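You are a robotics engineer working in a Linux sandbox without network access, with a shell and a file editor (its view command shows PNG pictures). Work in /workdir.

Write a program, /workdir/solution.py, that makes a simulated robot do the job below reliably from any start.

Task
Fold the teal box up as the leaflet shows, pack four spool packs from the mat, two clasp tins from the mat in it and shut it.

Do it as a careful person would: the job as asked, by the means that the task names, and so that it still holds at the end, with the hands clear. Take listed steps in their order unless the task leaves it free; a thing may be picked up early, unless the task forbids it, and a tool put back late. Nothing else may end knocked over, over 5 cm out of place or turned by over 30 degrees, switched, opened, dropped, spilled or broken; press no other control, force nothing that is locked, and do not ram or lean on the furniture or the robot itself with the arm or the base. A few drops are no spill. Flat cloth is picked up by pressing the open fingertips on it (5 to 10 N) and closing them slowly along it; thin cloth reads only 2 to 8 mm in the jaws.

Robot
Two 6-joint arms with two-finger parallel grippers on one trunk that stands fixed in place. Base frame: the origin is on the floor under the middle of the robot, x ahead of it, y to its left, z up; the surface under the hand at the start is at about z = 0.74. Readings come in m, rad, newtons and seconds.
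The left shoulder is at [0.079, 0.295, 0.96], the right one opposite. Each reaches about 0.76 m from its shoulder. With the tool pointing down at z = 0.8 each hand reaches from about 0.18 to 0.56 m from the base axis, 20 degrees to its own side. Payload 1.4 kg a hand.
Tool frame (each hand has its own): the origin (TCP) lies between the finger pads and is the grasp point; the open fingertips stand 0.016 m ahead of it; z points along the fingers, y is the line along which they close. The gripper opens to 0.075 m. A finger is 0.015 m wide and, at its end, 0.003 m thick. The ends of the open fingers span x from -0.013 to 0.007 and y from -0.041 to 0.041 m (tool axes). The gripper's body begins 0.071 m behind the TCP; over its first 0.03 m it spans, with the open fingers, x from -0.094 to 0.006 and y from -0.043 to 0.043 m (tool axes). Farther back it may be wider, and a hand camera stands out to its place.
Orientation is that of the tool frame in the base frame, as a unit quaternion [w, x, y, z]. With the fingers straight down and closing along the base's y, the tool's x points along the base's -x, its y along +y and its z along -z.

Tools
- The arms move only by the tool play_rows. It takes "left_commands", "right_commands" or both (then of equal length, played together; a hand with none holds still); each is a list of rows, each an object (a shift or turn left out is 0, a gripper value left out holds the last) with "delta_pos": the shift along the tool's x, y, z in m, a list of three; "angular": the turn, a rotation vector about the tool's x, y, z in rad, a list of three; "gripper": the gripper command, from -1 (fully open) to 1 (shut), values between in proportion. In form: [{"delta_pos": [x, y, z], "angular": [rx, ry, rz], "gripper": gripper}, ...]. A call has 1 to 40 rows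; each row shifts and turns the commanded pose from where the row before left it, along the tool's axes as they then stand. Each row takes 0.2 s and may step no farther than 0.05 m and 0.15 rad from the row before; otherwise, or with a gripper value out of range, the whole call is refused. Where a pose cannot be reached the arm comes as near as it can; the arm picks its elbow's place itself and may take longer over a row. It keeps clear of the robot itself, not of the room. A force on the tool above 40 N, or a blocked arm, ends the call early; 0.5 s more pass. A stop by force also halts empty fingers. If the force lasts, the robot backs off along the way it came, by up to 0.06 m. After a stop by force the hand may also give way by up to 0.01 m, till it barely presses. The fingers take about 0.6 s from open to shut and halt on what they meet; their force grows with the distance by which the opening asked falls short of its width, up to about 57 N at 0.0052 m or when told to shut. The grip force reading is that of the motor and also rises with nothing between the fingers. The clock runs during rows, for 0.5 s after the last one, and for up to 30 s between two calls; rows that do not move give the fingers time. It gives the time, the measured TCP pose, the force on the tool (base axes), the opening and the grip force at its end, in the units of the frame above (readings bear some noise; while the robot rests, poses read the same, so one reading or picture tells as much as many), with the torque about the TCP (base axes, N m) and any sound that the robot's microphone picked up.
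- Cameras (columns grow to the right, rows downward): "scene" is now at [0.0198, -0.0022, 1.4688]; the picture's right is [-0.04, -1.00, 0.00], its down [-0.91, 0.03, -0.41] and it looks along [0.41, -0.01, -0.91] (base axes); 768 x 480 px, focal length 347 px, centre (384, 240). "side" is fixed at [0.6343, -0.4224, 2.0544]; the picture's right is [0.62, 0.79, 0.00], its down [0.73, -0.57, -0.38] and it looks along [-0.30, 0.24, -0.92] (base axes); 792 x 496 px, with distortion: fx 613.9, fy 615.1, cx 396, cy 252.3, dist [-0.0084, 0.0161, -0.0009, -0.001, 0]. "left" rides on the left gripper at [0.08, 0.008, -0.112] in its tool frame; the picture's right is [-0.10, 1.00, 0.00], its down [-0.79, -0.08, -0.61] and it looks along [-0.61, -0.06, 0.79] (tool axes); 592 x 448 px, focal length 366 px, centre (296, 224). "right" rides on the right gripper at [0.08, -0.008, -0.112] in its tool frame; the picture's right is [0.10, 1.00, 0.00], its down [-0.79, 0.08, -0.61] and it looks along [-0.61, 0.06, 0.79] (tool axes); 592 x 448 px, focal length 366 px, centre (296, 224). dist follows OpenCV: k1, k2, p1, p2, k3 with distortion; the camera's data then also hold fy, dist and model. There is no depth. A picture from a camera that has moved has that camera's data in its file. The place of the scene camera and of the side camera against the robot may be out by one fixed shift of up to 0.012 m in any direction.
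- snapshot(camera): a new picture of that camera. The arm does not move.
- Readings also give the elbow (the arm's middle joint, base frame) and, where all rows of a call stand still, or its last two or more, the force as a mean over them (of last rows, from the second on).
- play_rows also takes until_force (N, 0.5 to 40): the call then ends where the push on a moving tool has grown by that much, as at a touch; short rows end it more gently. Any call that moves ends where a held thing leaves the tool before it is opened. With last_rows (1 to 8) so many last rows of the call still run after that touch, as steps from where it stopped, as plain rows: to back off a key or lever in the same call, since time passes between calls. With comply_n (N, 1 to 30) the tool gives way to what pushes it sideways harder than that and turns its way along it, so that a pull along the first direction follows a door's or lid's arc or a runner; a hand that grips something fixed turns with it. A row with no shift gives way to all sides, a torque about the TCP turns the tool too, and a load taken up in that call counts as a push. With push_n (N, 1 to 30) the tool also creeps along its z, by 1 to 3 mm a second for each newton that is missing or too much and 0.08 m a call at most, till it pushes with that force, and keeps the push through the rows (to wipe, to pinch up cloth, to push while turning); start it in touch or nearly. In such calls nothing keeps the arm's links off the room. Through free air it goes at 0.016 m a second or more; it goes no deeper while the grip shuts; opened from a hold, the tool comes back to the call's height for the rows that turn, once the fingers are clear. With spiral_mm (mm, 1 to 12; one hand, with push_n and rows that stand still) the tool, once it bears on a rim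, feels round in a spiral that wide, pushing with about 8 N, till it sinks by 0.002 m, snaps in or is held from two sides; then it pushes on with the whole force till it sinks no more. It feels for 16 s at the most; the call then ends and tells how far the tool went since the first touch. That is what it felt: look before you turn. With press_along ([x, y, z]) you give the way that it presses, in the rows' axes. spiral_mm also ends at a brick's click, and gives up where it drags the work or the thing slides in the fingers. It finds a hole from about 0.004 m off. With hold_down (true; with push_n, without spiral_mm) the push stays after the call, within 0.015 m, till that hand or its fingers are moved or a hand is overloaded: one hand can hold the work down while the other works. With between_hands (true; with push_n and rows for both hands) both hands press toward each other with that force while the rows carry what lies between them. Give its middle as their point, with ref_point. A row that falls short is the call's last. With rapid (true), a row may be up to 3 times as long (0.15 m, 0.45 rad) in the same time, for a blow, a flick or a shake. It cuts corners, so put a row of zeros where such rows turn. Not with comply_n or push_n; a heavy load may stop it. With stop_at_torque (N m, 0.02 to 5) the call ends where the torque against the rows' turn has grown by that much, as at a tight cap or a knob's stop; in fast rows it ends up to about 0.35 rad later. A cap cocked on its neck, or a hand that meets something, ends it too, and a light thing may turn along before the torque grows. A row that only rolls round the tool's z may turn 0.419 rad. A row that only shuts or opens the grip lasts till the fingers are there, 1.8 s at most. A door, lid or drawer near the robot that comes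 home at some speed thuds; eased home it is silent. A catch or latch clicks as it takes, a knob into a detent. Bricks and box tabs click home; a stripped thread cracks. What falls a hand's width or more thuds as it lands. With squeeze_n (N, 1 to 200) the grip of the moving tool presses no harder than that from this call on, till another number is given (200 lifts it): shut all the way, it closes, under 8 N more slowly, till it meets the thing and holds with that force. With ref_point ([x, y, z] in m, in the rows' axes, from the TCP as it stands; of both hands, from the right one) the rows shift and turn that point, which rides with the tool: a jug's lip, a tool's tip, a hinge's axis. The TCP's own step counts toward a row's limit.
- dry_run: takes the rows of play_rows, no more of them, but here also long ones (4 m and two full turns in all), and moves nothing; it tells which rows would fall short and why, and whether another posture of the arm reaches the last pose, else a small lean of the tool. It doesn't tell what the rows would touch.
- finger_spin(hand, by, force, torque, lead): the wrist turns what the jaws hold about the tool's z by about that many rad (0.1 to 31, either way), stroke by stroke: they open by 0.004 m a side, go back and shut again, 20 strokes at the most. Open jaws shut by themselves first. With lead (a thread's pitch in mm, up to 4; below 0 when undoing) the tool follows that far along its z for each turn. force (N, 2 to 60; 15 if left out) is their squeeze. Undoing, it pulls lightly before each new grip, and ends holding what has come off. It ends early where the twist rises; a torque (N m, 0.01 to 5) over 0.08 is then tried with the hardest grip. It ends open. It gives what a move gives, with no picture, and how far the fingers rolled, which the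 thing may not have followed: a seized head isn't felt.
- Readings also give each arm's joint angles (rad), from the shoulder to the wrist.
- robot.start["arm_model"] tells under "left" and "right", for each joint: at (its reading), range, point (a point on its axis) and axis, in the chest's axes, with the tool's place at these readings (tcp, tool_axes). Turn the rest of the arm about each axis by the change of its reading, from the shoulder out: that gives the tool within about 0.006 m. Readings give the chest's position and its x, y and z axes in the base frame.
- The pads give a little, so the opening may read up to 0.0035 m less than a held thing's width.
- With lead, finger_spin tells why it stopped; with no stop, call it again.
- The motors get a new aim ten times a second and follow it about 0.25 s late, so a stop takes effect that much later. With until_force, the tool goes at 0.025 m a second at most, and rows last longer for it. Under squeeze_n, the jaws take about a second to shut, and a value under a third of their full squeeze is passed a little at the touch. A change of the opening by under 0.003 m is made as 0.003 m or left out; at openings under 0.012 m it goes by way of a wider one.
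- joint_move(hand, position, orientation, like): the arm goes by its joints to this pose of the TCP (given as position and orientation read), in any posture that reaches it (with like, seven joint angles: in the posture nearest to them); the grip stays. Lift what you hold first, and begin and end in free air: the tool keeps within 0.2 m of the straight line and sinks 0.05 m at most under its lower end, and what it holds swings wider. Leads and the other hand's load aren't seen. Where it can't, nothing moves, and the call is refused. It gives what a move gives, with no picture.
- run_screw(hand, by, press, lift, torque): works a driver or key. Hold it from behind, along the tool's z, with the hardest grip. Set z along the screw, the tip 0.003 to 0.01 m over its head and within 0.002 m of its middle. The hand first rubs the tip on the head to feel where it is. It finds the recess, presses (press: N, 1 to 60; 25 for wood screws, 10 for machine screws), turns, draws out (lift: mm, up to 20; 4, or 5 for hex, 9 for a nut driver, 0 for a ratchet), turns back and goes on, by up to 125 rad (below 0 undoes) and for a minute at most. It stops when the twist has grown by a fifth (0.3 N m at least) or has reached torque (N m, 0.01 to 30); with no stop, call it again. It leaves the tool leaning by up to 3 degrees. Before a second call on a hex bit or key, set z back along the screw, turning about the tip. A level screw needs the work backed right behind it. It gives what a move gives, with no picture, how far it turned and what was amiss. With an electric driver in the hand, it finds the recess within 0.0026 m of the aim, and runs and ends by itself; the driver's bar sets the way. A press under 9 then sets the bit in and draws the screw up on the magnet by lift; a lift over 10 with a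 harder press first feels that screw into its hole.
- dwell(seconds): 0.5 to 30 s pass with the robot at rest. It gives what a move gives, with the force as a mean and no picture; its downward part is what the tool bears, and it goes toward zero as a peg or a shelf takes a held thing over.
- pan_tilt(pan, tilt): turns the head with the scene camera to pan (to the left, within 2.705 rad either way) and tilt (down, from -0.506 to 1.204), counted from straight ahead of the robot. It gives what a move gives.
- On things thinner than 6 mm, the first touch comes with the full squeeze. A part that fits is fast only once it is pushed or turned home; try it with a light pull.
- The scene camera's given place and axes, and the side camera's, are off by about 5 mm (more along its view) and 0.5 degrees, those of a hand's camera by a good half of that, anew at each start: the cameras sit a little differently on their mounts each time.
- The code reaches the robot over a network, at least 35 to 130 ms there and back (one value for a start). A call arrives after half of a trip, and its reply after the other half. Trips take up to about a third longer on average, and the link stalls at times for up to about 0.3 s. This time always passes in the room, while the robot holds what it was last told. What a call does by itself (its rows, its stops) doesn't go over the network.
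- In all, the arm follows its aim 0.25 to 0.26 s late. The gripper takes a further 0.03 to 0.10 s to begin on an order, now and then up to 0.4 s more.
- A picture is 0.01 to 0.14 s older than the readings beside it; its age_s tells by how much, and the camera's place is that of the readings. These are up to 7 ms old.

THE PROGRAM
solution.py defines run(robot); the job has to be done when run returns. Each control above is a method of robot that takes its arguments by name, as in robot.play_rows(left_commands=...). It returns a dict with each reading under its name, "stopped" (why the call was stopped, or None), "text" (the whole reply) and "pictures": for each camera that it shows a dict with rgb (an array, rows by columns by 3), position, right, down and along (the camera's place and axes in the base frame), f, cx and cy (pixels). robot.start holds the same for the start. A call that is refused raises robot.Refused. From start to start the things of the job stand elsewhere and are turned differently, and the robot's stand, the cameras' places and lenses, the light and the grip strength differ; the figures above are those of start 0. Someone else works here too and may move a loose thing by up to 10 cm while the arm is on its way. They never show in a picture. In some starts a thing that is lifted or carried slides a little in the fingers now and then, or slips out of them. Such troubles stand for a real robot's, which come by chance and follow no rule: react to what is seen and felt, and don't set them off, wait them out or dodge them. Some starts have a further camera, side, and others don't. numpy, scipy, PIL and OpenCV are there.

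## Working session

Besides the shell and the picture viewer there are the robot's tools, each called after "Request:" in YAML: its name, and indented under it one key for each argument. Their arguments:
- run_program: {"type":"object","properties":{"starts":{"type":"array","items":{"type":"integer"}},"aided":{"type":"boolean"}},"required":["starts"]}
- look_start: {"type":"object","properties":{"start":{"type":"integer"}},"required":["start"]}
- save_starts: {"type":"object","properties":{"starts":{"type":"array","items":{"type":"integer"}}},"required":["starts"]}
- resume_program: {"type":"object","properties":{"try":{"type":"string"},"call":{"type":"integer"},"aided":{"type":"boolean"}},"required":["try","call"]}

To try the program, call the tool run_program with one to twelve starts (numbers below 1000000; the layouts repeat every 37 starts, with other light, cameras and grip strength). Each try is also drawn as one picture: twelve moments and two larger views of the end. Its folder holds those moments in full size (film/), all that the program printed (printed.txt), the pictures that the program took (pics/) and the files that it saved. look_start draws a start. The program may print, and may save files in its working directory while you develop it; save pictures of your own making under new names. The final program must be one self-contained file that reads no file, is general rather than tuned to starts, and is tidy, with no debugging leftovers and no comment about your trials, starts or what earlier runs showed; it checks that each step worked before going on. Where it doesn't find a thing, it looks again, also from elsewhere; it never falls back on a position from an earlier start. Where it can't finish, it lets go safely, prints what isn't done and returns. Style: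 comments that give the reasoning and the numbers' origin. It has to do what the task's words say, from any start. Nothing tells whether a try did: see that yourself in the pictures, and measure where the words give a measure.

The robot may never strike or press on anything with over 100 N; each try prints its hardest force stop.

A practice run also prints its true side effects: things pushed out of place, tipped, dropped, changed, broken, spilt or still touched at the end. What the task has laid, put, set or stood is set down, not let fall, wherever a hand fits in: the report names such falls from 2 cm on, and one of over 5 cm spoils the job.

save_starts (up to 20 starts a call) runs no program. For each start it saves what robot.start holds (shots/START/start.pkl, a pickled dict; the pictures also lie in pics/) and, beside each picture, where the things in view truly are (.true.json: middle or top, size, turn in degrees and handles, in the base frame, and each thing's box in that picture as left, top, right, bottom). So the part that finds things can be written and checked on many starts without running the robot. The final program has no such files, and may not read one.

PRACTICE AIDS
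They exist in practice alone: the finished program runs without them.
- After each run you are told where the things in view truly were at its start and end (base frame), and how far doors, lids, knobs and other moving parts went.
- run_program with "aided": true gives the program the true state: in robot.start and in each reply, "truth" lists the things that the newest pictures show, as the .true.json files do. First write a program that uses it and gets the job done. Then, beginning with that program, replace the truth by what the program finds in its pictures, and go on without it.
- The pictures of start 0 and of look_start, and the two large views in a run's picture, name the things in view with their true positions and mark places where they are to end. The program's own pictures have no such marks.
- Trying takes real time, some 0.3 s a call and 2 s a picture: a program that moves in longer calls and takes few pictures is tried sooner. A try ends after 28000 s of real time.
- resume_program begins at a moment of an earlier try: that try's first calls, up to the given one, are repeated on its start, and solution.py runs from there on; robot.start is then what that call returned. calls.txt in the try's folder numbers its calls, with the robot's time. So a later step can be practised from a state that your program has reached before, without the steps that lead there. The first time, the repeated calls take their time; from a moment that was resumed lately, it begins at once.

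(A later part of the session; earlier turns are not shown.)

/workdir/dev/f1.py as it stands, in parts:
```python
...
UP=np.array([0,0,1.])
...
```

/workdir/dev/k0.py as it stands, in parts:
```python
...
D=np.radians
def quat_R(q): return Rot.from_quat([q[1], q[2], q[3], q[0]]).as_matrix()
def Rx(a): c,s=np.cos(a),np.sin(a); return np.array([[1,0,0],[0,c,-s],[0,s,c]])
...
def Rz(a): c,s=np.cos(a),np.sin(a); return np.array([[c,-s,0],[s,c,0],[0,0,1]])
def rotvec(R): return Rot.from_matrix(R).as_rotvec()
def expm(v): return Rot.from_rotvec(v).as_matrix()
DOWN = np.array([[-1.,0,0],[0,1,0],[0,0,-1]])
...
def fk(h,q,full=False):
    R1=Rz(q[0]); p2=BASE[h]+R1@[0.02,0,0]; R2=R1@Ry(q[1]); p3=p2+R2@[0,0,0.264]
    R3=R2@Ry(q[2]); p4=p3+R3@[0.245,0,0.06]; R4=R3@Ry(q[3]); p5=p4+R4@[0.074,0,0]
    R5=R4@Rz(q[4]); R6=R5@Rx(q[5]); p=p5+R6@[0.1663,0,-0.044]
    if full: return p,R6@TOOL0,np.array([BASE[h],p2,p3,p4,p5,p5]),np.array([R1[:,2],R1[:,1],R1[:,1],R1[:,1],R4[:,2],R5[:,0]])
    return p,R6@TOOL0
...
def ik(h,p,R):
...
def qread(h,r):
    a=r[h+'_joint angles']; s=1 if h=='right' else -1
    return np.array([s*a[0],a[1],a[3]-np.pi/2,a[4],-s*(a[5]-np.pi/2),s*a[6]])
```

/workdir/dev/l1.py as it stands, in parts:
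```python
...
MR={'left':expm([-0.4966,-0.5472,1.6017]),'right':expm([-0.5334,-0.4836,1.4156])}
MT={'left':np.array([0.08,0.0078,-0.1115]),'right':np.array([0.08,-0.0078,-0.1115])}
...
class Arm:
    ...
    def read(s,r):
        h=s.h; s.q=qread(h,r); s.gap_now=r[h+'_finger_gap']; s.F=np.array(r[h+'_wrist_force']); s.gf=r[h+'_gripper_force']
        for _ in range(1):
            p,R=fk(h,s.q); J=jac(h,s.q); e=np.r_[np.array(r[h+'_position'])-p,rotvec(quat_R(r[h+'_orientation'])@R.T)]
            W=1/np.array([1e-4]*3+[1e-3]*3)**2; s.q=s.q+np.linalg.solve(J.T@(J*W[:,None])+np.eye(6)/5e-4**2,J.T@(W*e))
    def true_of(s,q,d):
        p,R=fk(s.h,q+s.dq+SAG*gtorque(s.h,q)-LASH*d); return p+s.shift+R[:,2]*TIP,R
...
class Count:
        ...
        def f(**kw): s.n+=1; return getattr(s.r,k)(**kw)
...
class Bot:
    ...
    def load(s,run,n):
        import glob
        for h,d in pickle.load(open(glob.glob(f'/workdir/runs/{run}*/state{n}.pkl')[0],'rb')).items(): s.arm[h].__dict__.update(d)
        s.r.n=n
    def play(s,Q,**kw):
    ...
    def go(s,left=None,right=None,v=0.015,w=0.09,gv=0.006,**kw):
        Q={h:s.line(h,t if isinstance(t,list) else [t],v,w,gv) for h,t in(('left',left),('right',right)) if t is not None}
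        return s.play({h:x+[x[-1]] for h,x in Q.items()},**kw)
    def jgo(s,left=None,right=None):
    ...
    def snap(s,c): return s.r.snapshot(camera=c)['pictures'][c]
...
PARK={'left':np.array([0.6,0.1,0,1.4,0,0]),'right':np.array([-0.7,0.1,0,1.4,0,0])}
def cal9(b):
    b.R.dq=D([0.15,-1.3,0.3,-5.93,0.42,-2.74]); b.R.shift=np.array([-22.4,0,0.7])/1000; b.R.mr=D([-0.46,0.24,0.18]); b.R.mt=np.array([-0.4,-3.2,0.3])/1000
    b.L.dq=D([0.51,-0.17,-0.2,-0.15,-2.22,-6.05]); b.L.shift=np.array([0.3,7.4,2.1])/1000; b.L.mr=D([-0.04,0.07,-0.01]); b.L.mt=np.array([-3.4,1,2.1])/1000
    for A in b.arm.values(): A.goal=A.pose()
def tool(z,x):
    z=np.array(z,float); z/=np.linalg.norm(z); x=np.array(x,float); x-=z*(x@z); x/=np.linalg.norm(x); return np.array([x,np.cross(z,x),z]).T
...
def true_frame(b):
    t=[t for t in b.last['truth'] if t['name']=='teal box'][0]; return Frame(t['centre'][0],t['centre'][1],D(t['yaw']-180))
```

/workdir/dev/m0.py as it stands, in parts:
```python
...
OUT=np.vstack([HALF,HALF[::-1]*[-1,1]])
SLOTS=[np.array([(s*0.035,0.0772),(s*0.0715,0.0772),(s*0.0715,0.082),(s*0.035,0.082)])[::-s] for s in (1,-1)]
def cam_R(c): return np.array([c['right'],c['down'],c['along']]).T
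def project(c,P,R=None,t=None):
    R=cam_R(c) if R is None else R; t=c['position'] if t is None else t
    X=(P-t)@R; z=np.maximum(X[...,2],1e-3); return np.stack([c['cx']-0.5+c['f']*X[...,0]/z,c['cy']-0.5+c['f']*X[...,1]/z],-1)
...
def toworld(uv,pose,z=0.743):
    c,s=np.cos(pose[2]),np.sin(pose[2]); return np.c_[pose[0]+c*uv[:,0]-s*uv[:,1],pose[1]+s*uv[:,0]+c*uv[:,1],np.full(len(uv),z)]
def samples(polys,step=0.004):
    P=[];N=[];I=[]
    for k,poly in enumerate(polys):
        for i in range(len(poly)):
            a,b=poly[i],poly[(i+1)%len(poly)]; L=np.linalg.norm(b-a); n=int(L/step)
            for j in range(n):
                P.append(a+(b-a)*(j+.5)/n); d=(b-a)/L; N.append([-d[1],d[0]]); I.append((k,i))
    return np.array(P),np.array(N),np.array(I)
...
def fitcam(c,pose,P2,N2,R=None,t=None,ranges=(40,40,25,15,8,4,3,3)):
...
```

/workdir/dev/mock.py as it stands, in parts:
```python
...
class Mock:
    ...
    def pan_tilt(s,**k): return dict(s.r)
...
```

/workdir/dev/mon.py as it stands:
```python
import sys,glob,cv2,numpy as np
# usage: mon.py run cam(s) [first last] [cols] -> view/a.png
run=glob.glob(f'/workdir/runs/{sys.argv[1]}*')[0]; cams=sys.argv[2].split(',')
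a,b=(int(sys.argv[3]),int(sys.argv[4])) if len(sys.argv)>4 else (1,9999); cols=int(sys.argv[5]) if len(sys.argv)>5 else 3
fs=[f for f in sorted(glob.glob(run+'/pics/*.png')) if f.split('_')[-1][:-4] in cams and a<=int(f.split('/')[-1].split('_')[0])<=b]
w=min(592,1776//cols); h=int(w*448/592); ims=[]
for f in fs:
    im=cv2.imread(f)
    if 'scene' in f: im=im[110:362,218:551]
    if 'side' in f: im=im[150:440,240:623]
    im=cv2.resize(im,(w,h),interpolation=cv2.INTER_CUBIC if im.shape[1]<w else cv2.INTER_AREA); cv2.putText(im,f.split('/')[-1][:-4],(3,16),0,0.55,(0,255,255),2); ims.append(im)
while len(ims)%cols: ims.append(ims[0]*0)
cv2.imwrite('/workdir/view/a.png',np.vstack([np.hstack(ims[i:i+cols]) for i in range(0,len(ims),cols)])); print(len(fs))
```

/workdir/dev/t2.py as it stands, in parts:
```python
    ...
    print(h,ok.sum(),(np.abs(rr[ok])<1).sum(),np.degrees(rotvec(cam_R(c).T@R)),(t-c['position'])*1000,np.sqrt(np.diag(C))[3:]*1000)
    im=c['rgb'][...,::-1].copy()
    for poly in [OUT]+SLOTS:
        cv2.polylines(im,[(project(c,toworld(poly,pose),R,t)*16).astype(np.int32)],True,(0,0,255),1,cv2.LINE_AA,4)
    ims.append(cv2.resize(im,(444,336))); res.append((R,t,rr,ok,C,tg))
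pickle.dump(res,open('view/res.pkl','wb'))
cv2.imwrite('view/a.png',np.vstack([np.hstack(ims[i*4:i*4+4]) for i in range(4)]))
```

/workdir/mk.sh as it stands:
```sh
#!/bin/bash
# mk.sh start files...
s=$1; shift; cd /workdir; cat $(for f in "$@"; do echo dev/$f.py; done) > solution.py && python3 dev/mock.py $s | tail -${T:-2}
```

View /workdir/view/a.png

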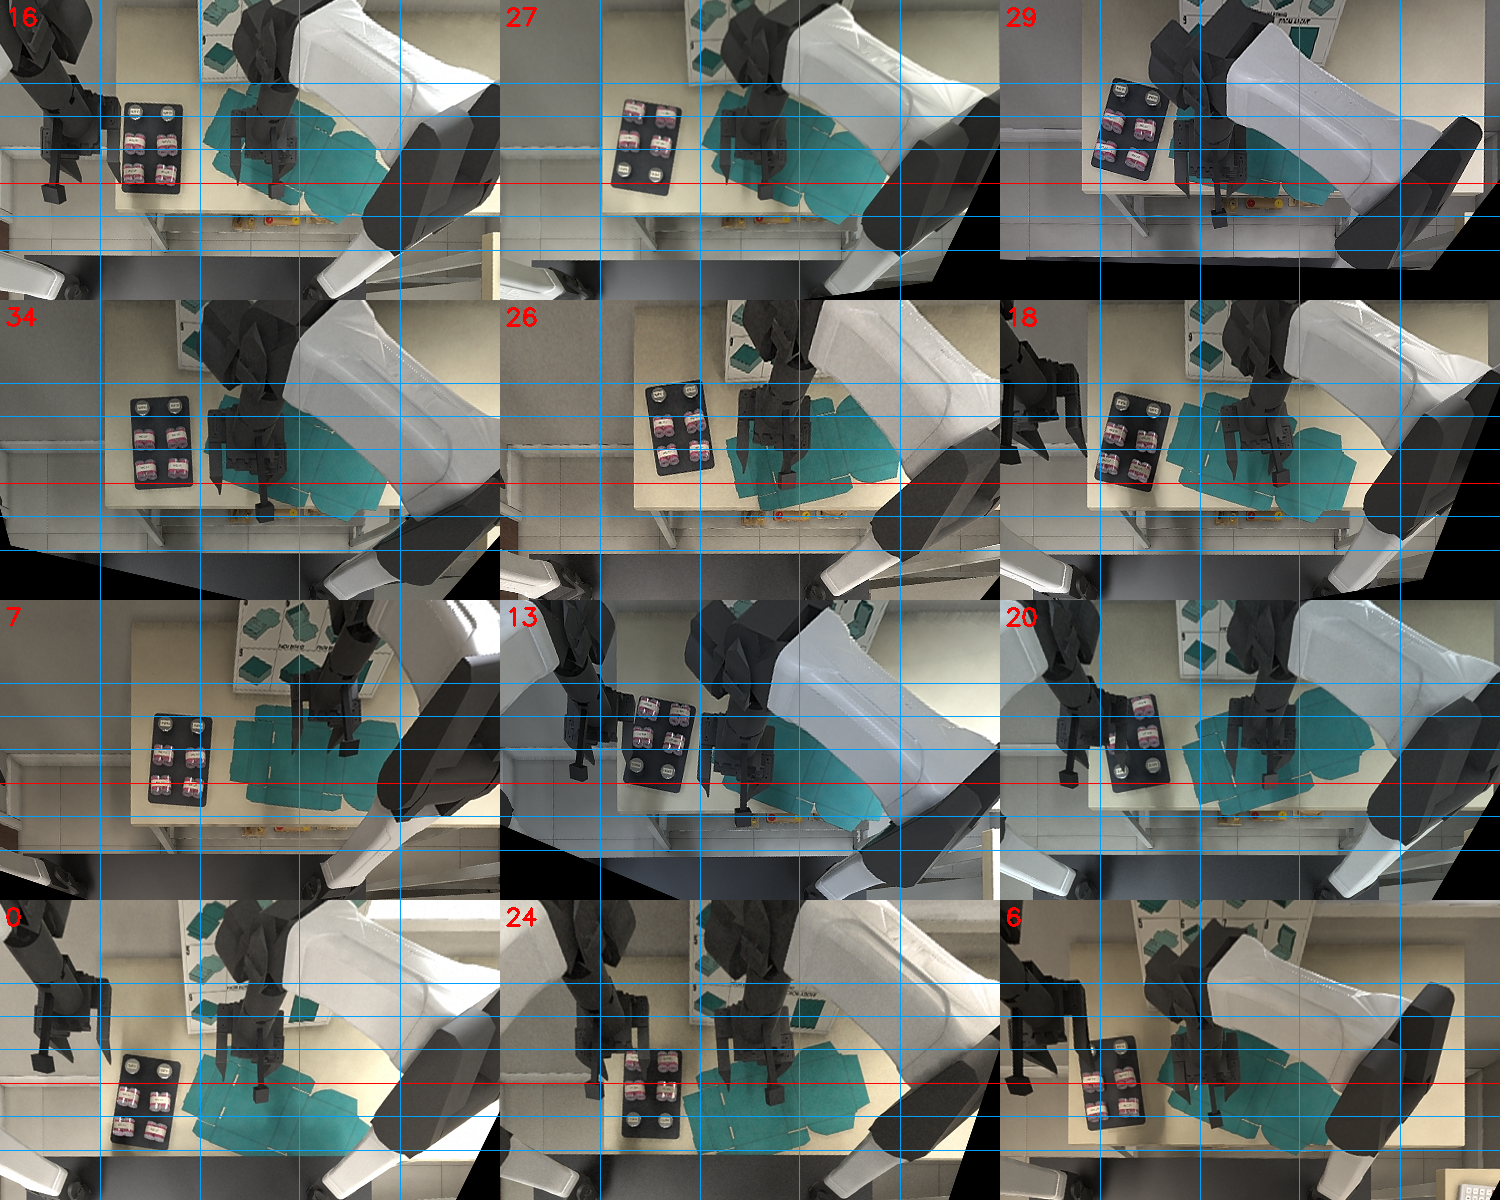

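```bash
cd /workdir && ls runs/027*/pics | head -20; python3 dev/mon.py 027 right 1 99 2; cat dev/t5.py; python3 -c "
import json,glob
print(json.load(open(sorted(glob.glob('runs/027*/pics/*right.json'))[-1])))"
```

```text
000_left.json
000_left.png
000_right.json
000_right.png
000_scene.json
000_scene.png
000_side.json
000_side.png
004_scene.json
004_scene.png
012_right.json
012_right.png
014_right.json
014_right.png
2
exec(open('/workdir/dev/m0.py').read())
from scipy.optimize import least_squares
log=pickle.load(open('runs/006_start9/log.pkl','rb')); res=pickle.load(open('view/res.pkl','rb'))
pose=(0.397,-0.143,np.arctan2(0.435-0.377,0.466+0.028))
P2,N2,I=samples([OUT]+SLOTS)
MR={'left':expm([-0.4966,-0.5472,1.6017]),'right':expm([-0.5334,-0.4836,1.4156])}; MT={'left':np.array([0.08,0.0078,-0.1115]),'right':np.array([0.08,-0.0078,-0.1115])}
def gtorque(h,q):
    p,R,P,A=fk(h,q,True)
    com=[(P[1]+P[2])/2,(P[2]+P[3])/2,(P[3]+P[4])/2,P[4],P[4]+R[:,2]*0.07]; m=[1.2,0.9,0.45,0.4,0.7]
    return np.array([sum(A[j]@np.cross(com[k]-P[j],[0,0,-9.8*m[k]]) for k in range(max(0,j-1),5)) for j in range(6)])
for h in ('right','left'):
    data=[]
    for (hh,q,r),(R,t,rr,ok,C,tg) in zip(log,res):
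        if hh!=h or (np.abs(rr[ok])<1).sum()<60: continue
        c=r['pictures'][h]; R0=cam_R(c)@MR[h].T; p0=c['position']-R0@MT[h]; qm=ik(h,p0,R0)
        data.append(dict(qm=qm,qc=q[h],R=R,t=t,c=c,g=gtorque(h,qm),T=cv2.GaussianBlur(tealness(c['rgb']),(0,0),0.7),p0=p0,R0=R0))
    P=toworld(P2,pose); Pn=toworld(P2+N2*1e-4,pose); Pt=toworld(P2+N2[:,::-1]*[1,-1]*1e-4,pose)
    def measure(d,rg):
        c,R,t=d['c'],d['R'],d['t']
        px=project(c,P,R,t); tn=project(c,Pt,R,t)-px; n=tn[:,::-1]*[1,-1]; n/=np.linalg.norm(n,axis=1)[:,None]; n*=np.sign(((project(c,Pn,R,t)-px)*n).sum(1))[:,None]
        V=((c['rgb'][...,0]>95)|(d['T']>15)).astype(np.float32)
        off,ok=search(d['T'],V,px.clip(-1000,2000),n,rg); ok&=((P-t)@R)[:,2]>0.02
        d['ok']=ok; d['n']=n[ok]; d['tg']=(px+n*off[:,None])[ok]
    def campose(d,x,mode):
        dq=x[:6]+(x[18:24]*d['g']*0.01 if mode&1 else 0)+(x[24:30]*np.tanh((d['qc']-d['qm'])/0.005)*0.01 if mode&2 else 0)
        p,Rt=fk(h,d['qm']+dq); Rc=Rt@MR[h]@expm(x[6:9]); tc=p+Rt@(MT[h]+x[9:12])
        Rb=expm(x[12:15]); return Rb@Rc,Rb@(tc-[.4,-.14,.74])+[.4,-.14,.74]+x[15:18]
    def f(x,mode):
        out=[]
        for d in data:
            R,t=campose(d,x,mode); out.append(((project(d['c'],P[d['ok']],R,t)-d['tg'])*d['n']).sum(1)*0.5)
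        return np.r_[np.concatenate(out),x[:6]/0.1,x[6:9]/0.01,x[9:12]/0.01,x[12:15]/0.002,x[15:18]/0.05,x[18:]/3]
    for d in data: measure(d,3)
    x=np.zeros(30)
    for mode in (0,3,3,3,0,1,2):
        s=least_squares(f,x,args=(mode,),loss='soft_l1',x_scale='jac'); x=s.x
        print(h,mode,'cost %.0f med %.2f'%(s.cost,np.median(np.abs(s.fun))*2),'dq',np.degrees(x[:6]).round(2),'cam',np.degrees(x[6:9]).round(2),(x[9:12]*1000).round(1),'base',np.degrees(x[12:15]).round(2),(x[15:18]*1000).round(1),'\n   ',x[18:].round(2))
        if mode==3:
            x3=x
            for d in data: d['R'],d['t']=campose(d,x,mode); measure(d,4)
    for d in data:
        R,t=campose(d,x3,3); Rt=R@expm(x3[6:9]).T@MR[h].T; p=t-Rt@(MT[h]+x3[9:12]); print('   tcp err',((p-d['p0'])*1000).round(1),d['qm'].round(2),np.median(np.abs(((project(d['c'],P[d['ok']],R,t)-d['tg'])*d['n']).sum(1))).round(2))
{'position': [0.5467, -0.2181, 0.9009], 'right': [-0.9707, -0.1791, 0.1603], 'down': [-0.0552, 0.8154, 0.5763], 'along': [-0.2339, 0.5506, -0.8014], 'f': 365.7, 'cx': 296.0, 'cy': 224.0, 'age_s': 0.054}
```

View /workdir/view/a.png

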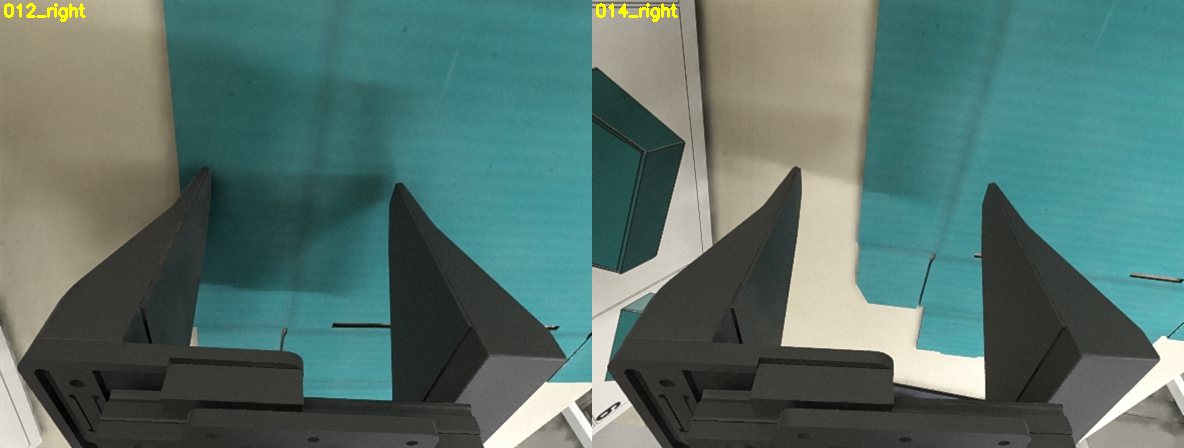

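```bash
cd /workdir && cat > dev/t9.py <<'E'
exec(open('/workdir/dev/m0.py').read()); exec(open('/workdir/dev/l1.py').read())
import json,sys,glob
def load(f):
    c=json.load(open(f+'.json')); c={k:np.array(v) if isinstance(v,list) else v for k,v in c.items()}; c['rgb']=cv2.imread(f+'.png')[...,::-1].copy(); return c
class B_: pass
st=pickle.load(open('shots/9/start.pkl','rb')); b=B_(); b.arm={h:Arm(h,st) for h in('left','right')}; b.L,b.R=b.arm['left'],b.arm['right']; cal9(b)
P2,N2,I=samples([OUT]+SLOTS,0.002)
def check(f,pose,h='right',draw=None):
    c=load(f); A=b.arm[h]; R0=cam_R(c)@MR[h].T; p0=c['position']-R0@MT[h]; u,_,vt=np.linalg.svd(R0); q=ik(h,p0,u@vt)
    p,R=A.true_of(q,0*q); Rc=R@MR[h]@expm(A.mr); tc=p-R[:,2]*TIP+R@(MT[h]+A.mt)
    Rf,tf,r,ok,C,tg=fitcam(c,pose,P2,N2,Rc,tc,ranges=(30,30,20,10,5,3,3))
    Rt=Rf@expm(A.mr).T@MR[h].T; pt=tf-Rt@(MT[h]+A.mt)+Rt[:,2]*TIP
    print(f[-20:],'q',q.round(2),'true-model',((pt-p)*1000).round(1),np.degrees(rotvec(Rt@R.T)).round(2),'z',((pt[2]-ZT)*1000).round(1),'n',(np.abs(r[ok])<1).sum(),ok.sum(),'sd',(np.sqrt(np.diag(C))*([57]*3+[1000]*3)).round(1))
if __name__=='__main__':
    for n in('012','014'): check(f'runs/027_start9/pics/{n}_right',(0.397,-0.143,D(6.7)))
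E
python3 dev/t9.py; ls runs/027*/pics/*true* runs/027*/ ; sed -n 1,20p runs/027*/calls.txt | cut -c1-150
```

```text
tart9/pics/012_right q [ 0.41  1.32 -0.95  1.39 -0.   -1.24] true-model [ -5.1 -12.1   0.8] [ 7.74 -4.21 -0.3 ] z 3.9 n 92 183 sd [0.2 0.3 0.1 1.  1.3 1.5]
tart9/pics/014_right q [ 0.41  1.39 -1.22  1.56  0.   -1.25] true-model [15.1  2.7 25.9] [ 3.47 -7.05 -0.06] z 55.5 n 247 290 sd [0.3 0.2 0.1 0.7 1.2 1.7]
runs/027_start9/:
calls.txt
film
film.png
log.pkl
out.txt
pics
printed.txt
solution.py
state1.pkl
state10.pkl
state12.pkl
state13.pkl
state14.pkl
state15.pkl
state16.pkl
state17.pkl
state4.pkl
state5.pkl
state6.pkl
state7.pkl
state8.pkl
1 5.0 s play_rows
2 6.2 s pan_tilt
3 6.3 s snapshot
4 12.7 s play_rows
5 14.5 s play_rows
6 16.0 s play_rows
7 17.4 s play_rows
8 18.8 s play_rows
9 18.9 s snapshot
10 21.5 s play_rows
11 21.6 s snapshot
12 22.8 s play_rows
13 24.6 s play_rows
14 26.0 s play_rows
15 27.4 s play_rows
16 29.0 s play_rows
17 31.6 s play_rowsls: cannot access 'runs/027*/pics/*true*': No such file or directory
```

```bash
cd /workdir && cat >> dev/t9.py <<'E'
E
python3 - <<'E'
exec(open('/workdir/dev/t9.py').read().split("if __name__")[0].replace("    print(f[-20:]","""    im=c['rgb'][...,::-1].copy()
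    for RR,tt,col in((Rc,tc,(0,0,255)),(Rf,tf,(0,255,255))):
        for x in project(c,toworld(P2,pose),RR,tt).clip(-1e4,1e4): cv2.circle(im,(int(x[0]),int(x[1])),1,col,-1)
    IM.append(im)
    print(f[-20:]"""))
IM=[]
for n in('012','014'): check(f'runs/027_start9/pics/{n}_right',(0.397,-0.143,D(6.7)))
cv2.imwrite('view/a.png',np.hstack(IM))
for l in pickle.load(open('runs/027_start9/log.pkl','rb')):
    if l[1]=='right': print(l[0],None if l[3] is None else l[3].round(3),l[4].round(3))
E
```

```text
tart9/pics/012_right q [ 0.41  1.32 -0.95  1.39 -0.   -1.24] true-model [ -5.1 -12.1   0.8] [ 7.74 -4.21 -0.3 ] z 3.9 n 92 183 sd [0.2 0.3 0.1 1.  1.3 1.5]
tart9/pics/014_right q [ 0.41  1.39 -1.22  1.56  0.   -1.25] true-model [15.1  2.7 25.9] [ 3.47 -7.05 -0.06] z 55.5 n 247 290 sd [0.3 0.2 0.1 0.7 1.2 1.7]
1 [-0.712  0.077  0.02   1.422 -0.023 -0.015] [-0.709  0.099  0.003  1.406 -0.017 -0.003]
4 [ 0.413  1.352 -1.118  1.506  0.019 -1.257] [ 0.412  1.323 -1.122  1.511  0.005 -1.243]
5 [ 0.413  1.365 -1.004  1.375  0.019 -1.257] [ 0.412  1.33  -0.991  1.395  0.005 -1.244]
6 [ 0.413  1.373 -0.99   1.352  0.019 -1.257] [ 0.412  1.323 -0.976  1.386  0.005 -1.244]
7 [ 0.413  1.426 -0.966  1.316  0.049 -1.258] [ 0.412  1.326 -0.978  1.398  0.007 -1.244]
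8 [ 0.413  1.478 -0.942  1.279  0.079 -1.259] [ 0.412  1.318 -0.957  1.395 -0.002 -1.239]
10 [ 0.413  1.307 -1.118  1.506  0.019 -1.257] [ 0.413  1.396 -1.227  1.559  0.002 -1.246]
12 [ 0.413  1.307 -1.118  1.506  0.019 -1.257] [ 0.413  1.385 -1.226  1.566  0.003 -1.246]
13 [ 0.413  1.365 -1.004  1.375  0.019 -1.257] [ 0.415  1.307 -1.016  1.393  0.002 -1.246]
14 [ 0.413  1.373 -0.99   1.352  0.019 -1.257] [ 0.415  1.325 -0.979  1.425 -0.    -1.246]
15 [ 0.413  1.428 -0.963  1.336  0.055 -1.258] [ 0.415  1.319 -0.965  1.427 -0.    -1.244]
16 [ 0.413  1.483 -0.937  1.319  0.091 -1.259] [ 0.414  1.325 -0.974  1.443 -0.    -1.239]
17 [ 0.413  1.307 -1.118  1.506  0.019 -1.257] [ 0.414  1.341 -1.122  1.516  0.003 -1.244]
```

View /workdir/view/a.png

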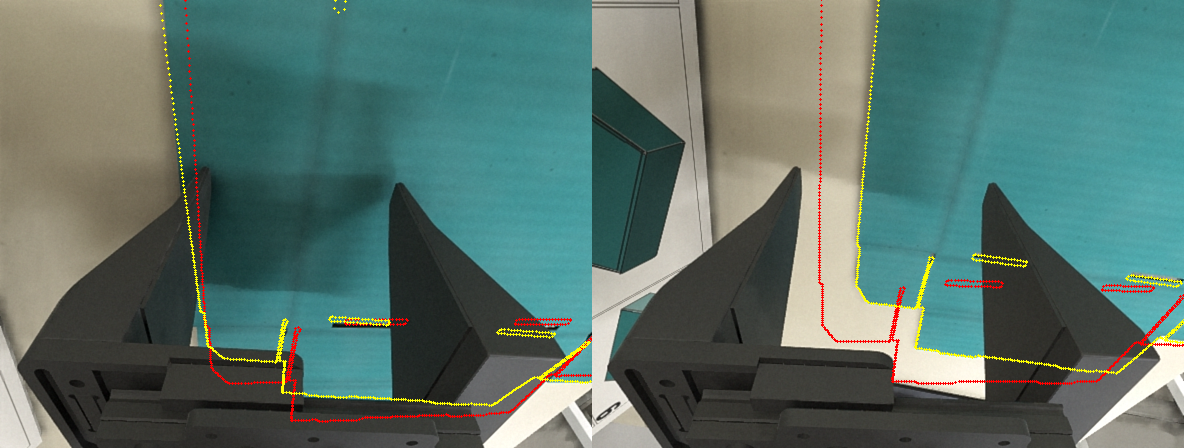

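```bash
cd /workdir && python3 - <<'E'
exec(open('/workdir/dev/t9.py').read().split("if __name__")[0])
pose=(0.397,-0.143,D(6.7))
# hand-picked corners in 014: slit top, ear outer corner, slot ends
c=load('runs/027_start9/pics/014_right')
im=cv2.resize(c['rgb'][200:400,230:592,::-1],None,fx=3,fy=3,interpolation=cv2.INTER_CUBIC)
f=cv2.imread(sorted(glob.glob('runs/027_start9/film/*'))[7]); print(sorted(glob.glob('runs/027_start9/film/*')),f.shape)
f=cv2.resize(f,(int(f.shape[1]*600/f.shape[0]),600))
cv2.imwrite('view/a.png',np.hstack([im,f]))
E
```

```text
['runs/027_start9/film/00_0s.png', 'runs/027_start9/film/01_5s.png', 'runs/027_start9/film/02_5s.png', 'runs/027_start9/film/03_6s.png', 'runs/027_start9/film/04_13s.png', 'runs/027_start9/film/05_13s.png', 'runs/027_start9/film/06_19s.png', 'runs/027_start9/film/07_19s.png', 'runs/027_start9/film/08_25s.png', 'runs/027_start9/film/09_32s.png', 'runs/027_start9/film/10_32s.png', 'runs/027_start9/film/11_32s.png'] (400, 640, 3)
```

View /workdir/view/a.png

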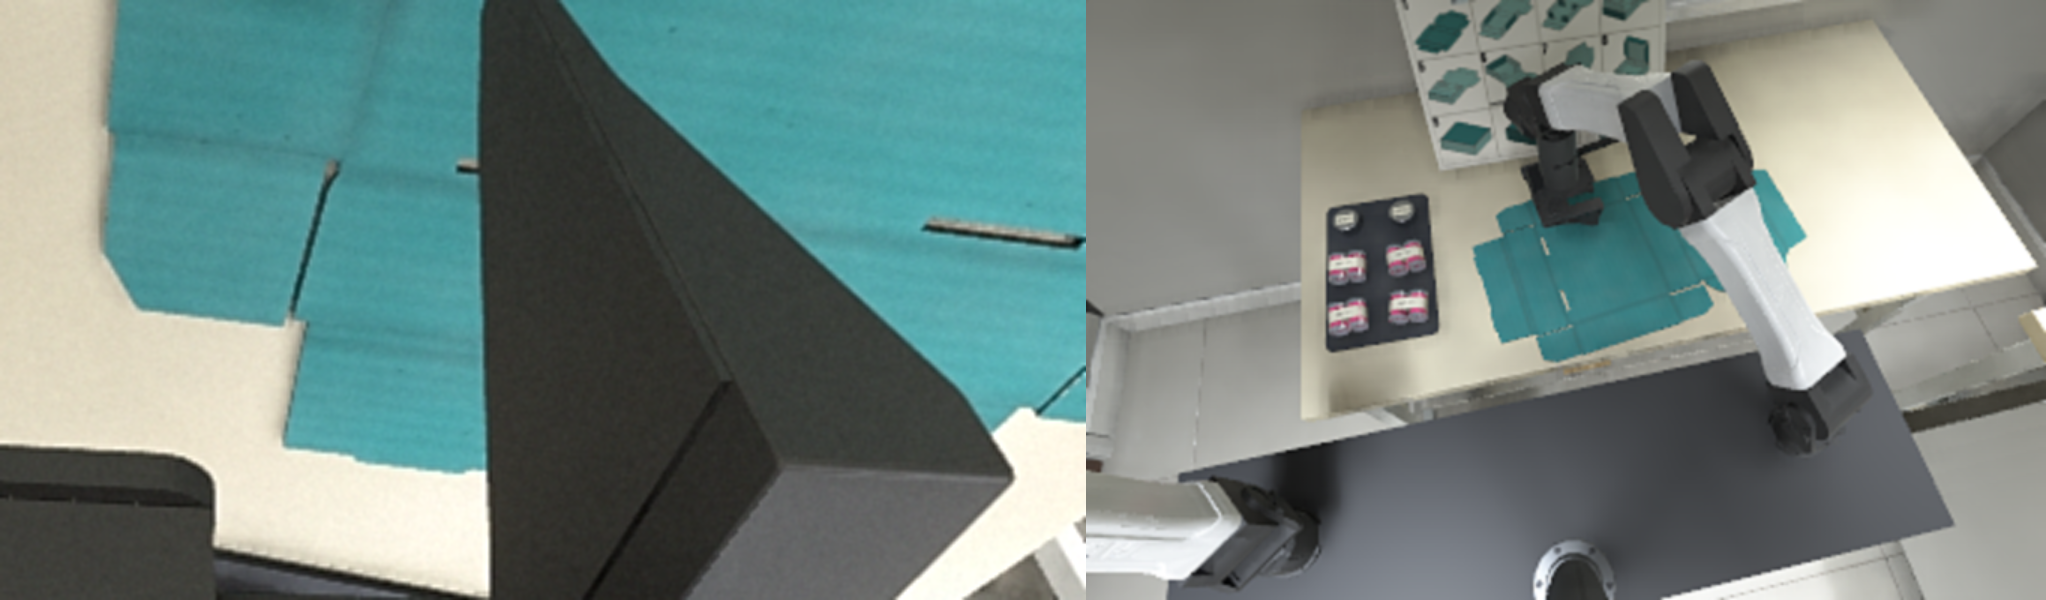

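```bash
cd /workdir && python3 - <<'E'
exec(open('/workdir/dev/m0.py').read())
for n in (0,9,3,5):
    r=pickle.load(open(f'shots/{n}/start.pkl','rb'))
    for h in('left','right'):
        q=qread(h,r); p,R=fk(h,q); m=r['arm_model'][h]
        print(n,h,((np.array(r[h+'_position'])-p)*1000).round(1),np.degrees(rotvec(quat_R(r[h+'_orientation'])@R.T)).round(2),'tcp model',((np.array(m['tcp'])+r['chest position']-p)*1000).round(1), 'elbow',((np.array(r[h+'_elbow'])-fk(h,q,True)[2][2])*1000).round(1))
log=pickle.load(open('runs/006_start9/log.pkl','rb'))
for h,q,r in log[::3]:
    q1=qread(h,r); p,R=fk(h,q1); print(h,q1.round(2),((np.array(r[h+'_position'])-p)*1000).round(1),np.degrees(rotvec(quat_R(r[h+'_orientation'])@R.T)).round(2))
E
```

```text
0 left [ 0.1 -0.3  0.1] [-0.08  0.01 -0.01] tcp model [ 0.1 -0.1 -0. ] elbow [-0.2  0.2  0.1]
0 right [-0.  -0.1  0.1] [ 0.04 -0.09  0.06] tcp model [0.1 0.2 0.1] elbow [-0.2 -0.4 -0.4]
9 left [-0.  -0.1  0.5] [ 0.07 -0.06 -0.05] tcp model [-0.  -0.1  0.3] elbow [-0.6 -0.3 -0.1]
9 right [-0.1 -0.2 -0.5] [-0.06  0.13  0.01] tcp model [ 0.1 -0.4 -0.4] elbow [ 0.5  0.4 -0.4]
3 left [ 0.4 -0.3 -0.2] [-0.14  0.   -0.01] tcp model [ 0.3 -0.4 -0.3] elbow [ 0.4 -0.4 -0.4]
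3 right [-0.3 -0.1  0.3] [0.07 0.04 0.06] tcp model [ 0.  -0.1  0.1] elbow [-0.2  0.1 -0.1]
5 left [0.4 0.2 0.2] [ 0.1  -0.02 -0.  ] tcp model [ 0.6 -0.1  0.2] elbow [-0.4  0.1  0.4]
5 right [-0.2  0.2 -0.2] [ 0.03 -0.06  0.05] tcp model [0.1 0.3 0.1] elbow [ 0.3  0.2 -0.5]Traceback (most recent call last):
  File "<stdin>", line 9, in <module>
  File "<string>", line 35, in qread
KeyError: 'scene_joint angles'
```

```bash
cd /workdir && python3 - <<'E'
exec(open('/workdir/dev/m0.py').read())
log=pickle.load(open('runs/006_start9/log.pkl','rb'))
for h,q,r in log[1:]:
    if h!='right': continue
    q1=qread(h,r); p,R=fk(h,q1); print(h,q1.round(2),(q1-q[h]).round(3),((np.array(r[h+'_position'])-p)*1000).round(1))
print(r['arm_model'] if 'arm_model' in r else '')
print(pickle.load(open('shots/9/start.pkl','rb'))['arm_model']['right'])
E
cat runs/006_start9/solution.py | tail -40
```

```text
    q2=np.arctan2(r,zz)-np.arccos(c)
    er,ez=r-0.264*np.sin(q2),zz-0.264*np.cos(q2); f=np.arctan2(-ez,er)+A2
    return np.array([q1,q2,f-q2,pitch-f,q5,q6])
def qread(h,r):
    a=r[h+'_joint angles']; s=1 if h=='right' else -1
    return np.array([s*a[0],a[1],a[3]-np.pi/2,a[4],-s*(a[5]-np.pi/2),s*a[6]])
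def run(robot):
    np.set_printoptions(precision=4,suppress=True)
    rng=np.random.default_rng(2); H=('left','right')
    last=robot.start; log=[]
    q={h:qread(h,last) for h in H}
    cmd={h:(np.array(last[h+'_position']),quat_R(last[h+'_orientation'])) for h in H}
    def go(qt,n,g=-1):
        nonlocal last
        a={}
        for h in qt:
            rows=[]
            for i in range(n):
                p,R=fk(h,q[h]+(qt[h]-q[h])*min(1,(i+1)/(n-2))); p0,R0=cmd[h]
                rows.append({'delta_pos':(R0.T@(p-p0)).tolist(),'angular':rotvec(R0.T@R).tolist(),'gripper':g}); cmd[h]=(p,R)
            a[h+'_commands']=rows; q[h]=qt[h]
        last=robot.play_rows(**a)
        if last['stopped'] or any('reach' in k for k in last): print(last['text'])
    def snap(c):
        r=robot.snapshot(camera=c); log.append((c,dict(q),r))
    park={'left':np.array([0.6,0.1,0,1.4,0,0]),'right':np.array([-0.7,0.1,0,1.4,0,0])}
    go(park,20); robot.pan_tilt(pan=-0.35,tilt=1.0); snap('scene')
    box=[t for t in robot.start['truth'] if t['name']=='teal box'][0]; c=np.array(box['centre'])
    for h in ('right','left'):
        for k in range(22):
            while True:
                tg=c+[rng.uniform(-.08,.08),rng.uniform(-.15,.15),0]
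                az=np.arctan2(*(tg-BASE[h])[[1,0]])
                R=Rz(az+rng.uniform(-.3,.3))@Ry(rng.uniform(-.8,.3))@Rx(rng.uniform(-.5,.5))@DOWN@Rz(rng.uniform(-1.7,1.7))
                p=tg-R@([0.08,0,-0.112]+np.array([-0.35,0,0.93])*rng.uniform(.25,.36))
                t=ik(h,p,R)
                if t is not None and (t>QLO+.1).all() and (t<QHI-.1).all() and t[2]>-1.1 and .83<p[2]<1.0 and .25<p[0]<.5 and R[2,0]>-.3: break
            go({h:t},34,g=(-1 if k%3 else (1 if k%2 else 0))); snap(h)
        go({h:park[h]},34)
    pickle.dump(log,open('log.pkl','wb'))Traceback (most recent call last):
  File "<stdin>", line 5, in <module>
  File "<string>", line 35, in qread
KeyError: 'right_joint angles'
```

```bash
cd /workdir && cat > dev/e16.py <<'E'
def run(robot):
    b=Bot(robot); cal9(b); A=b.R; log=[]
    b.jgo(left=PARK['left'],right=PARK['right']); b.r.pan_tilt(pan=-0.2,tilt=1.152); b.snap('scene')
    B=true_frame(b)
    def rec(tag):
        b.play({'right':[(A.qdes,A.gap)]*2})
        log.append((tag,{k:v for k,v in b.last.items() if k!='pictures'},b.snap('right'),A.cmd,A.dir.copy(),A.wr.copy(),A.qdes.copy())); pickle.dump(log,open('cal.pkl','wb'))
    for q3 in (-0.3,-0.6,-0.8,-1.0,-1.1,-1.2,-1.1,-0.9,-0.6):
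        q2=0.68-q3*0.5
        b.jgo(right=np.array([0.41,q2,q3,min(1.5,1.66-q2-q3),0,-1.24])); rec(f'free {q3}')
    R0=tool(-UP,-B.v)
    for u,v in((-0.02,0.215),):
      R0=tool(-UP,B.v)
      R0=Rz(D(20))@DOWN
      for t in(5,-5):
        R=R0@Rx(D(t)); p=B.p(-0.135,0.19,0.0034); half=R[:,1]*0.039*(1 if R[2,1]<0 else -1)
        b.jgo(right=(p+UP*0.05,R,0.075)); rec('above')
        b.go(right=(p+UP*0.005,R),v=0.005); rec('near')
        b.go(right=(p-UP*0.006,R),v=0.005); rec('touch')
        for F,k in(((0,0,-9),1),((0,0,-18),1),((0,0,-18),0),((0,0,-18),1),((3,0,-18),1),((-3,0,-18),1),((0,0,-18),1)):
            b.go(right=(p-UP*0.006,R,0.075,np.r_[F,np.cross(half*k,F)])); rec(f'{t} {F} {k}')
        b.go(right=[(p-UP*0.006,R),(p+UP*0.05,R)])
E
./mk.sh 9 k0 l1 f1 e16
```

```text
calls 61
```

```bash
cd /workdir && sed -i 's/R0=Rz(D(20))@DOWN/R0=tool(-UP,Rz(D(-28))@-B.v)/; s/B.p(-0.135,0.19,0.0034)/B.p(-0.04,-0.382,0.0034)/' dev/e16.py && ./mk.sh 9 k0 l1 f1 e16
```

```text
calls 61
```

Request:
run_program:
  starts: [9]
  aided: true

```text
start 9: the program ran to its end; ended at 91 s after 92 calls; force stops 0; side effects: none; picture: runs/028_start9/film.png
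truly, at the start (base frame, m): teal box middle [0.397, -0.143, 0.741], turned -173.0 degrees; spool pack middle [0.456, 0.171, 0.759], turned -85.0 degrees; teal box inside top [0.397, -0.145, 0.743], turned -173.0 degrees; spool pack middle [0.368, 0.173, 0.759], turned -96.0 degrees; spool pack middle [0.371, 0.267, 0.759], turned -87.0 degrees; spool pack middle [0.459, 0.265, 0.759], turned -93.0 degrees; clasp tin middle [0.544, 0.169, 0.756], turned -91.0 degrees; clasp tin middle [0.547, 0.263, 0.756], turned -91.0 degrees; teal box right front ear middle [0.262, -0.046, 0.741], turned to -0.0 degrees (shut 90.0, open 0.0); teal box wall top middle [0.38, -0.001, 0.741], turned to -0.0 degrees (shut 90.0, open 0.0); teal box front wall middle [0.384, -0.03, 0.741], turned to -0.0 degrees (shut 90.0, open 0.0); teal box inner wall middle [0.377, 0.028, 0.741], turned to -0.0 degrees (shut 90.0, open 0.0); teal box right side middle [0.275, -0.157, 0.741], turned to 0.0 degrees (shut 90.0, open 0.0); mat middle [0.457, 0.218, 0.742], turned -91.0 degrees; teal box right back ear middle [0.288, -0.269, 0.741], turned to 0.0 degrees (shut 90.0, open 0.0); teal box left front ear middle [0.506, -0.017, 0.741], turned to -0.0 degrees (shut 90.0, open 0.0)
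truly, at the end (base frame, m): teal box middle [0.397, -0.143, 0.741], turned -173.0 degrees; spool pack middle [0.456, 0.171, 0.759], turned -85.0 degrees; teal box inside top [0.397, -0.145, 0.743], turned -173.0 degrees; spool pack middle [0.368, 0.173, 0.759], turned -96.0 degrees; spool pack middle [0.371, 0.267, 0.759], turned -87.0 degrees; spool pack middle [0.459, 0.265, 0.759], turned -93.0 degrees; clasp tin middle [0.544, 0.169, 0.756], turned -91.0 degrees; clasp tin middle [0.547, 0.263, 0.756], turned -91.0 degrees; teal box lid flap middle [0.435, -0.466, 0.741], turned to 0.0 degrees (shut 90.0, open 0.0); teal box lid middle [0.423, -0.363, 0.741], turned to 0.0 degrees (shut 90.0, open 0.0); teal box right lid wing middle [0.311, -0.379, 0.741], turned to 0.0 degrees (shut 90.0, open 0.0); teal box left lid wing middle [0.535, -0.353, 0.741], turned to 0.0 degrees (shut 90.0, open 0.0); teal box back wall middle [0.41, -0.255, 0.741], turned to -0.0 degrees (shut 90.0, open 0.0); teal box right back ear middle [0.288, -0.269, 0.741], turned to 0.0 degrees (shut 90.0, open 0.0); teal box left back ear middle [0.532, -0.24, 0.741], turned to 0.0 degrees (shut 90.0, open 0.0); teal box right side middle [0.275, -0.157, 0.741], turned to 0.0 degrees (shut 90.0, open 0.0)
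truly, parts that move: teal box right front ear turns from 90 (shut) to 0 (open) degrees: -0 at the start, -0 to -0 on the way, -0 at the end; teal box wall top turns from 90 (shut) to 0 (open) degrees: -0 at the start, -0 to -0 on the way, -0 at the end; teal box front wall turns from 90 (shut) to 0 (open) degrees: -0 at the start, -0 to -0 on the way, -0 at the end; teal box inner wall turns from 90 (shut) to 0 (open) degrees: -0 at the start, -0 to -0 on the way, -0 at the end; teal box right side turns from 90 (shut) to 0 (open) degrees: 0 at the start, 0 to 0 on the way, 0 at the end; teal box right back ear turns from 90 (shut) to 0 (open) degrees: 0 at the start, 0 to 0 on the way, 0 at the end; teal box left front ear turns from 90 (shut) to 0 (open) degrees: -0 at the start, -0 to -0 on the way, -0 at the end; teal box right lid wing turns from 90 (shut) to 0 (open) degrees: 0 at the start, 0 to 0 on the way, 0 at the end
```

```bash
cd /workdir && cat > dev/t10.py <<'E'
exec(open('/workdir/dev/t9.py').read().split("def check")[0])
log=pickle.load(open('runs/028_start9/cal.pkl','rb')); pose=(0.397,-0.143,np.arctan2(0.435-0.377,0.466+0.028)); h='right'; A=b.R; IM=[]; res=[]
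np.set_printoptions(precision=1)
for tag,r,c,cmd,dr,wr,qd in log:
    qr=qread(h,r); p,R=fk(h,qr); e=np.array(r[h+'_position'])-p
    R0=cam_R(c)@MR[h].T; p0=c['position']-R0@MT[h]; u,_,vt=np.linalg.svd(R0); q=ik(h,p0,u@vt)
    p,R=A.true_of(q,dr); Rc=R@MR[h]@expm(A.mr); tc=p-R[:,2]*TIP+R@(MT[h]+A.mt)
    Rf,tf,rr,ok,C,tg=fitcam(c,pose,P2,N2,Rc,tc,ranges=(30,30,20,10,5,3,3))
    Rt=Rf@expm(A.mr).T@MR[h].T; pt=tf-Rt@(MT[h]+A.mt)+Rt[:,2]*TIP; res.append((Rt,pt))
    print(tag.ljust(18),'read-fk',e*1000,'true-model',(pt-p)*1000,np.degrees(rotvec(Rt@R.T)),'z%.1f'%((pt[2]-ZT)*1000),(np.abs(rr[ok])<1).sum(),ok.sum(),'q-qcmd',((qr-ik(h,*cmd))*1000).round().astype(int))
    im=c['rgb'][...,::-1].copy()
    for RR,tt,col in((Rc,tc,(0,0,255)),(Rf,tf,(0,255,255))):
        for x in project(c,toworld(P2,pose),RR,tt).clip(-1e4,1e4): cv2.circle(im,(int(x[0]),int(x[1])),1,col,-1)
    IM.append(im)
cv2.imwrite('view/a.png',np.hstack([IM[5],IM[13],IM[23]])); pickle.dump(res,open('view/res28.pkl','wb'))
E
python3 dev/t10.py | tr -s ' ' | sed 's/\[ /[/g'
```

```text
free -0.3 read-fk [0.2 0.5 0.3] true-model [-1.7 0.8 0.7] [-0.2 -0.4 0.1] z73.0 253 292 q-qcmd [-5 -21 19 18 14 12]
free -0.6 read-fk [0.1 -0.1 -0.5] true-model [-4.4 5. 3.4] [-1.4 -0.8 -0.1] z82.5 277 338 q-qcmd [-3 -32 31 -23 13 10]
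free -0.8 read-fk [0.1 0.1 0.2] true-model [-4.6 -3.6 -1.2] [0.8 -0.5 0.2] z87.5 286 367 q-qcmd [-3 -34 9 -21 13 9]
free -1.0 read-fk [-0.6 -0.1 -0.3] true-model [-11.2 -7.8 -3. ] [1. -0.4 0.2] z78.1 297 369 q-qcmd [-3 -11 -4 -3 13 9]
free -1.1 read-fk [0.2 -0.5 0.5] true-model [-16.6 -0.9 6.6] [-0.9 -2.3 0. ] z67.9 289 350 q-qcmd [-1 53 -47 31 13 7]
free -1.2 read-fk [-0.1 -0.7 -0.4] true-model [16.8 -13.2 -17.7] [2.7 1.8 -0.7] z43.6 52 72 q-qcmd [-1 44 -36 26 14 8]
free -1.1 read-fk [-0.3 0.3 -0.2] true-model [-0.1 17.7 11.1] [-1.3 -2.1 -3.9] z103.7 55 72 q-qcmd [-3 -25 26 -16 13 8]
free -0.9 read-fk [-0.1 0.1 0.2] true-model [17.6 -13.2 -15.1] [-1.5 2.2 -0.1] z77.0 62 86 q-qcmd [-3 -18 14 -10 11 7]
free -0.6 read-fk [-0. 0.2 -0.1] true-model [-3.5 0.9 0.7] [-0.5 -0.3 0.2] z65.1 236 273 q-qcmd [-3 33 18 14 11 6]
above read-fk [-0.5 0. -0.5] true-model [1.3 -11.9 18. ] [0.1 -3.1 0. ] z67.2 138 189 q-qcmd [7 31 -16 16 -6 15]
near read-fk [-0.4 -0.3 -0.4] true-model [0.6 -1.1 2.9] [-0.4 -0.3 0.2] z12.0 149 172 q-qcmd [5 -25 -17 19 -4 12]
touch read-fk [-0.8 0.1 -0.4] true-model [0. -0.4 2.1] [-0.3 -0.4 0.1] z5.2 136 149 q-qcmd [5 -36 -20 33 -4 12]
5 (0, 0, -9) 1 read-fk [0.1 -0.3 -0.2] true-model [-0. -1.7 2.5] [-0.7 -0.2 0.1] z5.2 130 147 q-qcmd [5 -78 -40 43 -40 10]
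5 (0, 0, -18) 1 read-fk [0.1 0.2 -0.3] true-model [0.1 -2. 1.6] [-0.8 -0.2 0.1] z3.8 120 141 q-qcmd [5 -122 -57 51 -78 6]
5 (0, 0, -18) 0 read-fk [0.4 0.1 0.1] true-model [2.7 -5.2 4.5] [-1.3 -0.8 0.1] z5.6 133 151 q-qcmd [5 -131 -59 -17 -70 6]
5 (0, 0, -18) 1 read-fk [-0.4 0.1 -0.2] true-model [0.2 -2.7 2.8] [-0.9 -0.4 0.1] z5.0 131 145 q-qcmd [5 -122 -57 49 -78 6]
5 (3, 0, -18) 1 read-fk [0.5 0.1 0. ] true-model [-2.1 -1.7 1.5] [-0.7 0.1 -0.1] z4.0 123 140 q-qcmd [-1 -113 -45 115 -105 12]
5 (-3, 0, -18) 1 read-fk [0.2 -0.4 -0.1] true-model [2.4 -3.8 2.5] [-1. -0.8 0. ] z3.8 122 140 q-qcmd [15 -130 -64 -15 -52 -1]
5 (0, 0, -18) 1 read-fk [-0.6 -0. -0.4] true-model [0.2 -2.8 2.6] [-0.9 -0.4 0.1] z4.8 137 147 q-qcmd [7 -122 -57 49 -80 6]
above read-fk [0.2 0.2 -0.1] true-model [-1. 1.8 -1.7] [-0.1 -0.2 0.1] z53.8 178 187 q-qcmd [-9 -28 21 -15 13 -11]
near read-fk [0.2 0.2 -0.5] true-model [0.3 0. 2.4] [-0.1 -0.7 0.2] z10.7 148 150 q-qcmd [-7 -25 -15 21 13 -9]
touch read-fk [0.1 -0.4 0. ] true-model [1.1 0.3 2.8] [-0.5 -0.3 0.5] z5.5 127 130 q-qcmd [-5 -34 -21 36 13 -9]
-5 (0, 0, -9) 1 read-fk [0.3 -0. 0. ] true-model [2.1 -1.1 3.3] [-1. -0.3 0.5] z5.4 147 151 q-qcmd [-2 -86 -41 11 -28 -2]
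-5 (0, 0, -18) 1 read-fk [-0. -0.4 0.2] true-model [4.6 -3.8 3.9] [-1.5 -0.9 0.4] z4.8 129 131 q-qcmd [0 -138 -60 -7 -62 1]
-5 (0, 0, -18) 0 read-fk [0.2 -0.2 0.1] true-model [1.5 -2.1 3.5] [-1.1 -0.3 0.4] z5.3 134 136 q-qcmd [0 -129 -58 56 -70 4]
-5 (0, 0, -18) 1 read-fk [0.2 0.3 -0.2] true-model [4.3 -2.6 3.2] [-1.4 -0.7 0.5] z4.7 127 129 q-qcmd [-2 -138 -63 -7 -64 4]
-5 (3, 0, -18) 1 read-fk [-0.2 0.3 -0.6] true-model [0.5 -1.6 2.6] [-1.2 -0.1 0.3] z4.5 131 134 q-qcmd [-9 -130 -57 56 -89 20]
-5 (-3, 0, -18) 1 read-fk [0.3 -0.5 0.2] true-model [8.2 -3.6 6.2] [-1.9 -1.4 0.8] z4.7 128 130 q-qcmd [7 -139 -73 -70 -41 -8]
-5 (0, 0, -18) 1 read-fk [-0. -0. -0.2] true-model [4.2 -2.3 3.3] [-1.5 -0.7 0.5] z4.2 131 133 q-qcmd [0 -135 -65 -6 -67 6]
```

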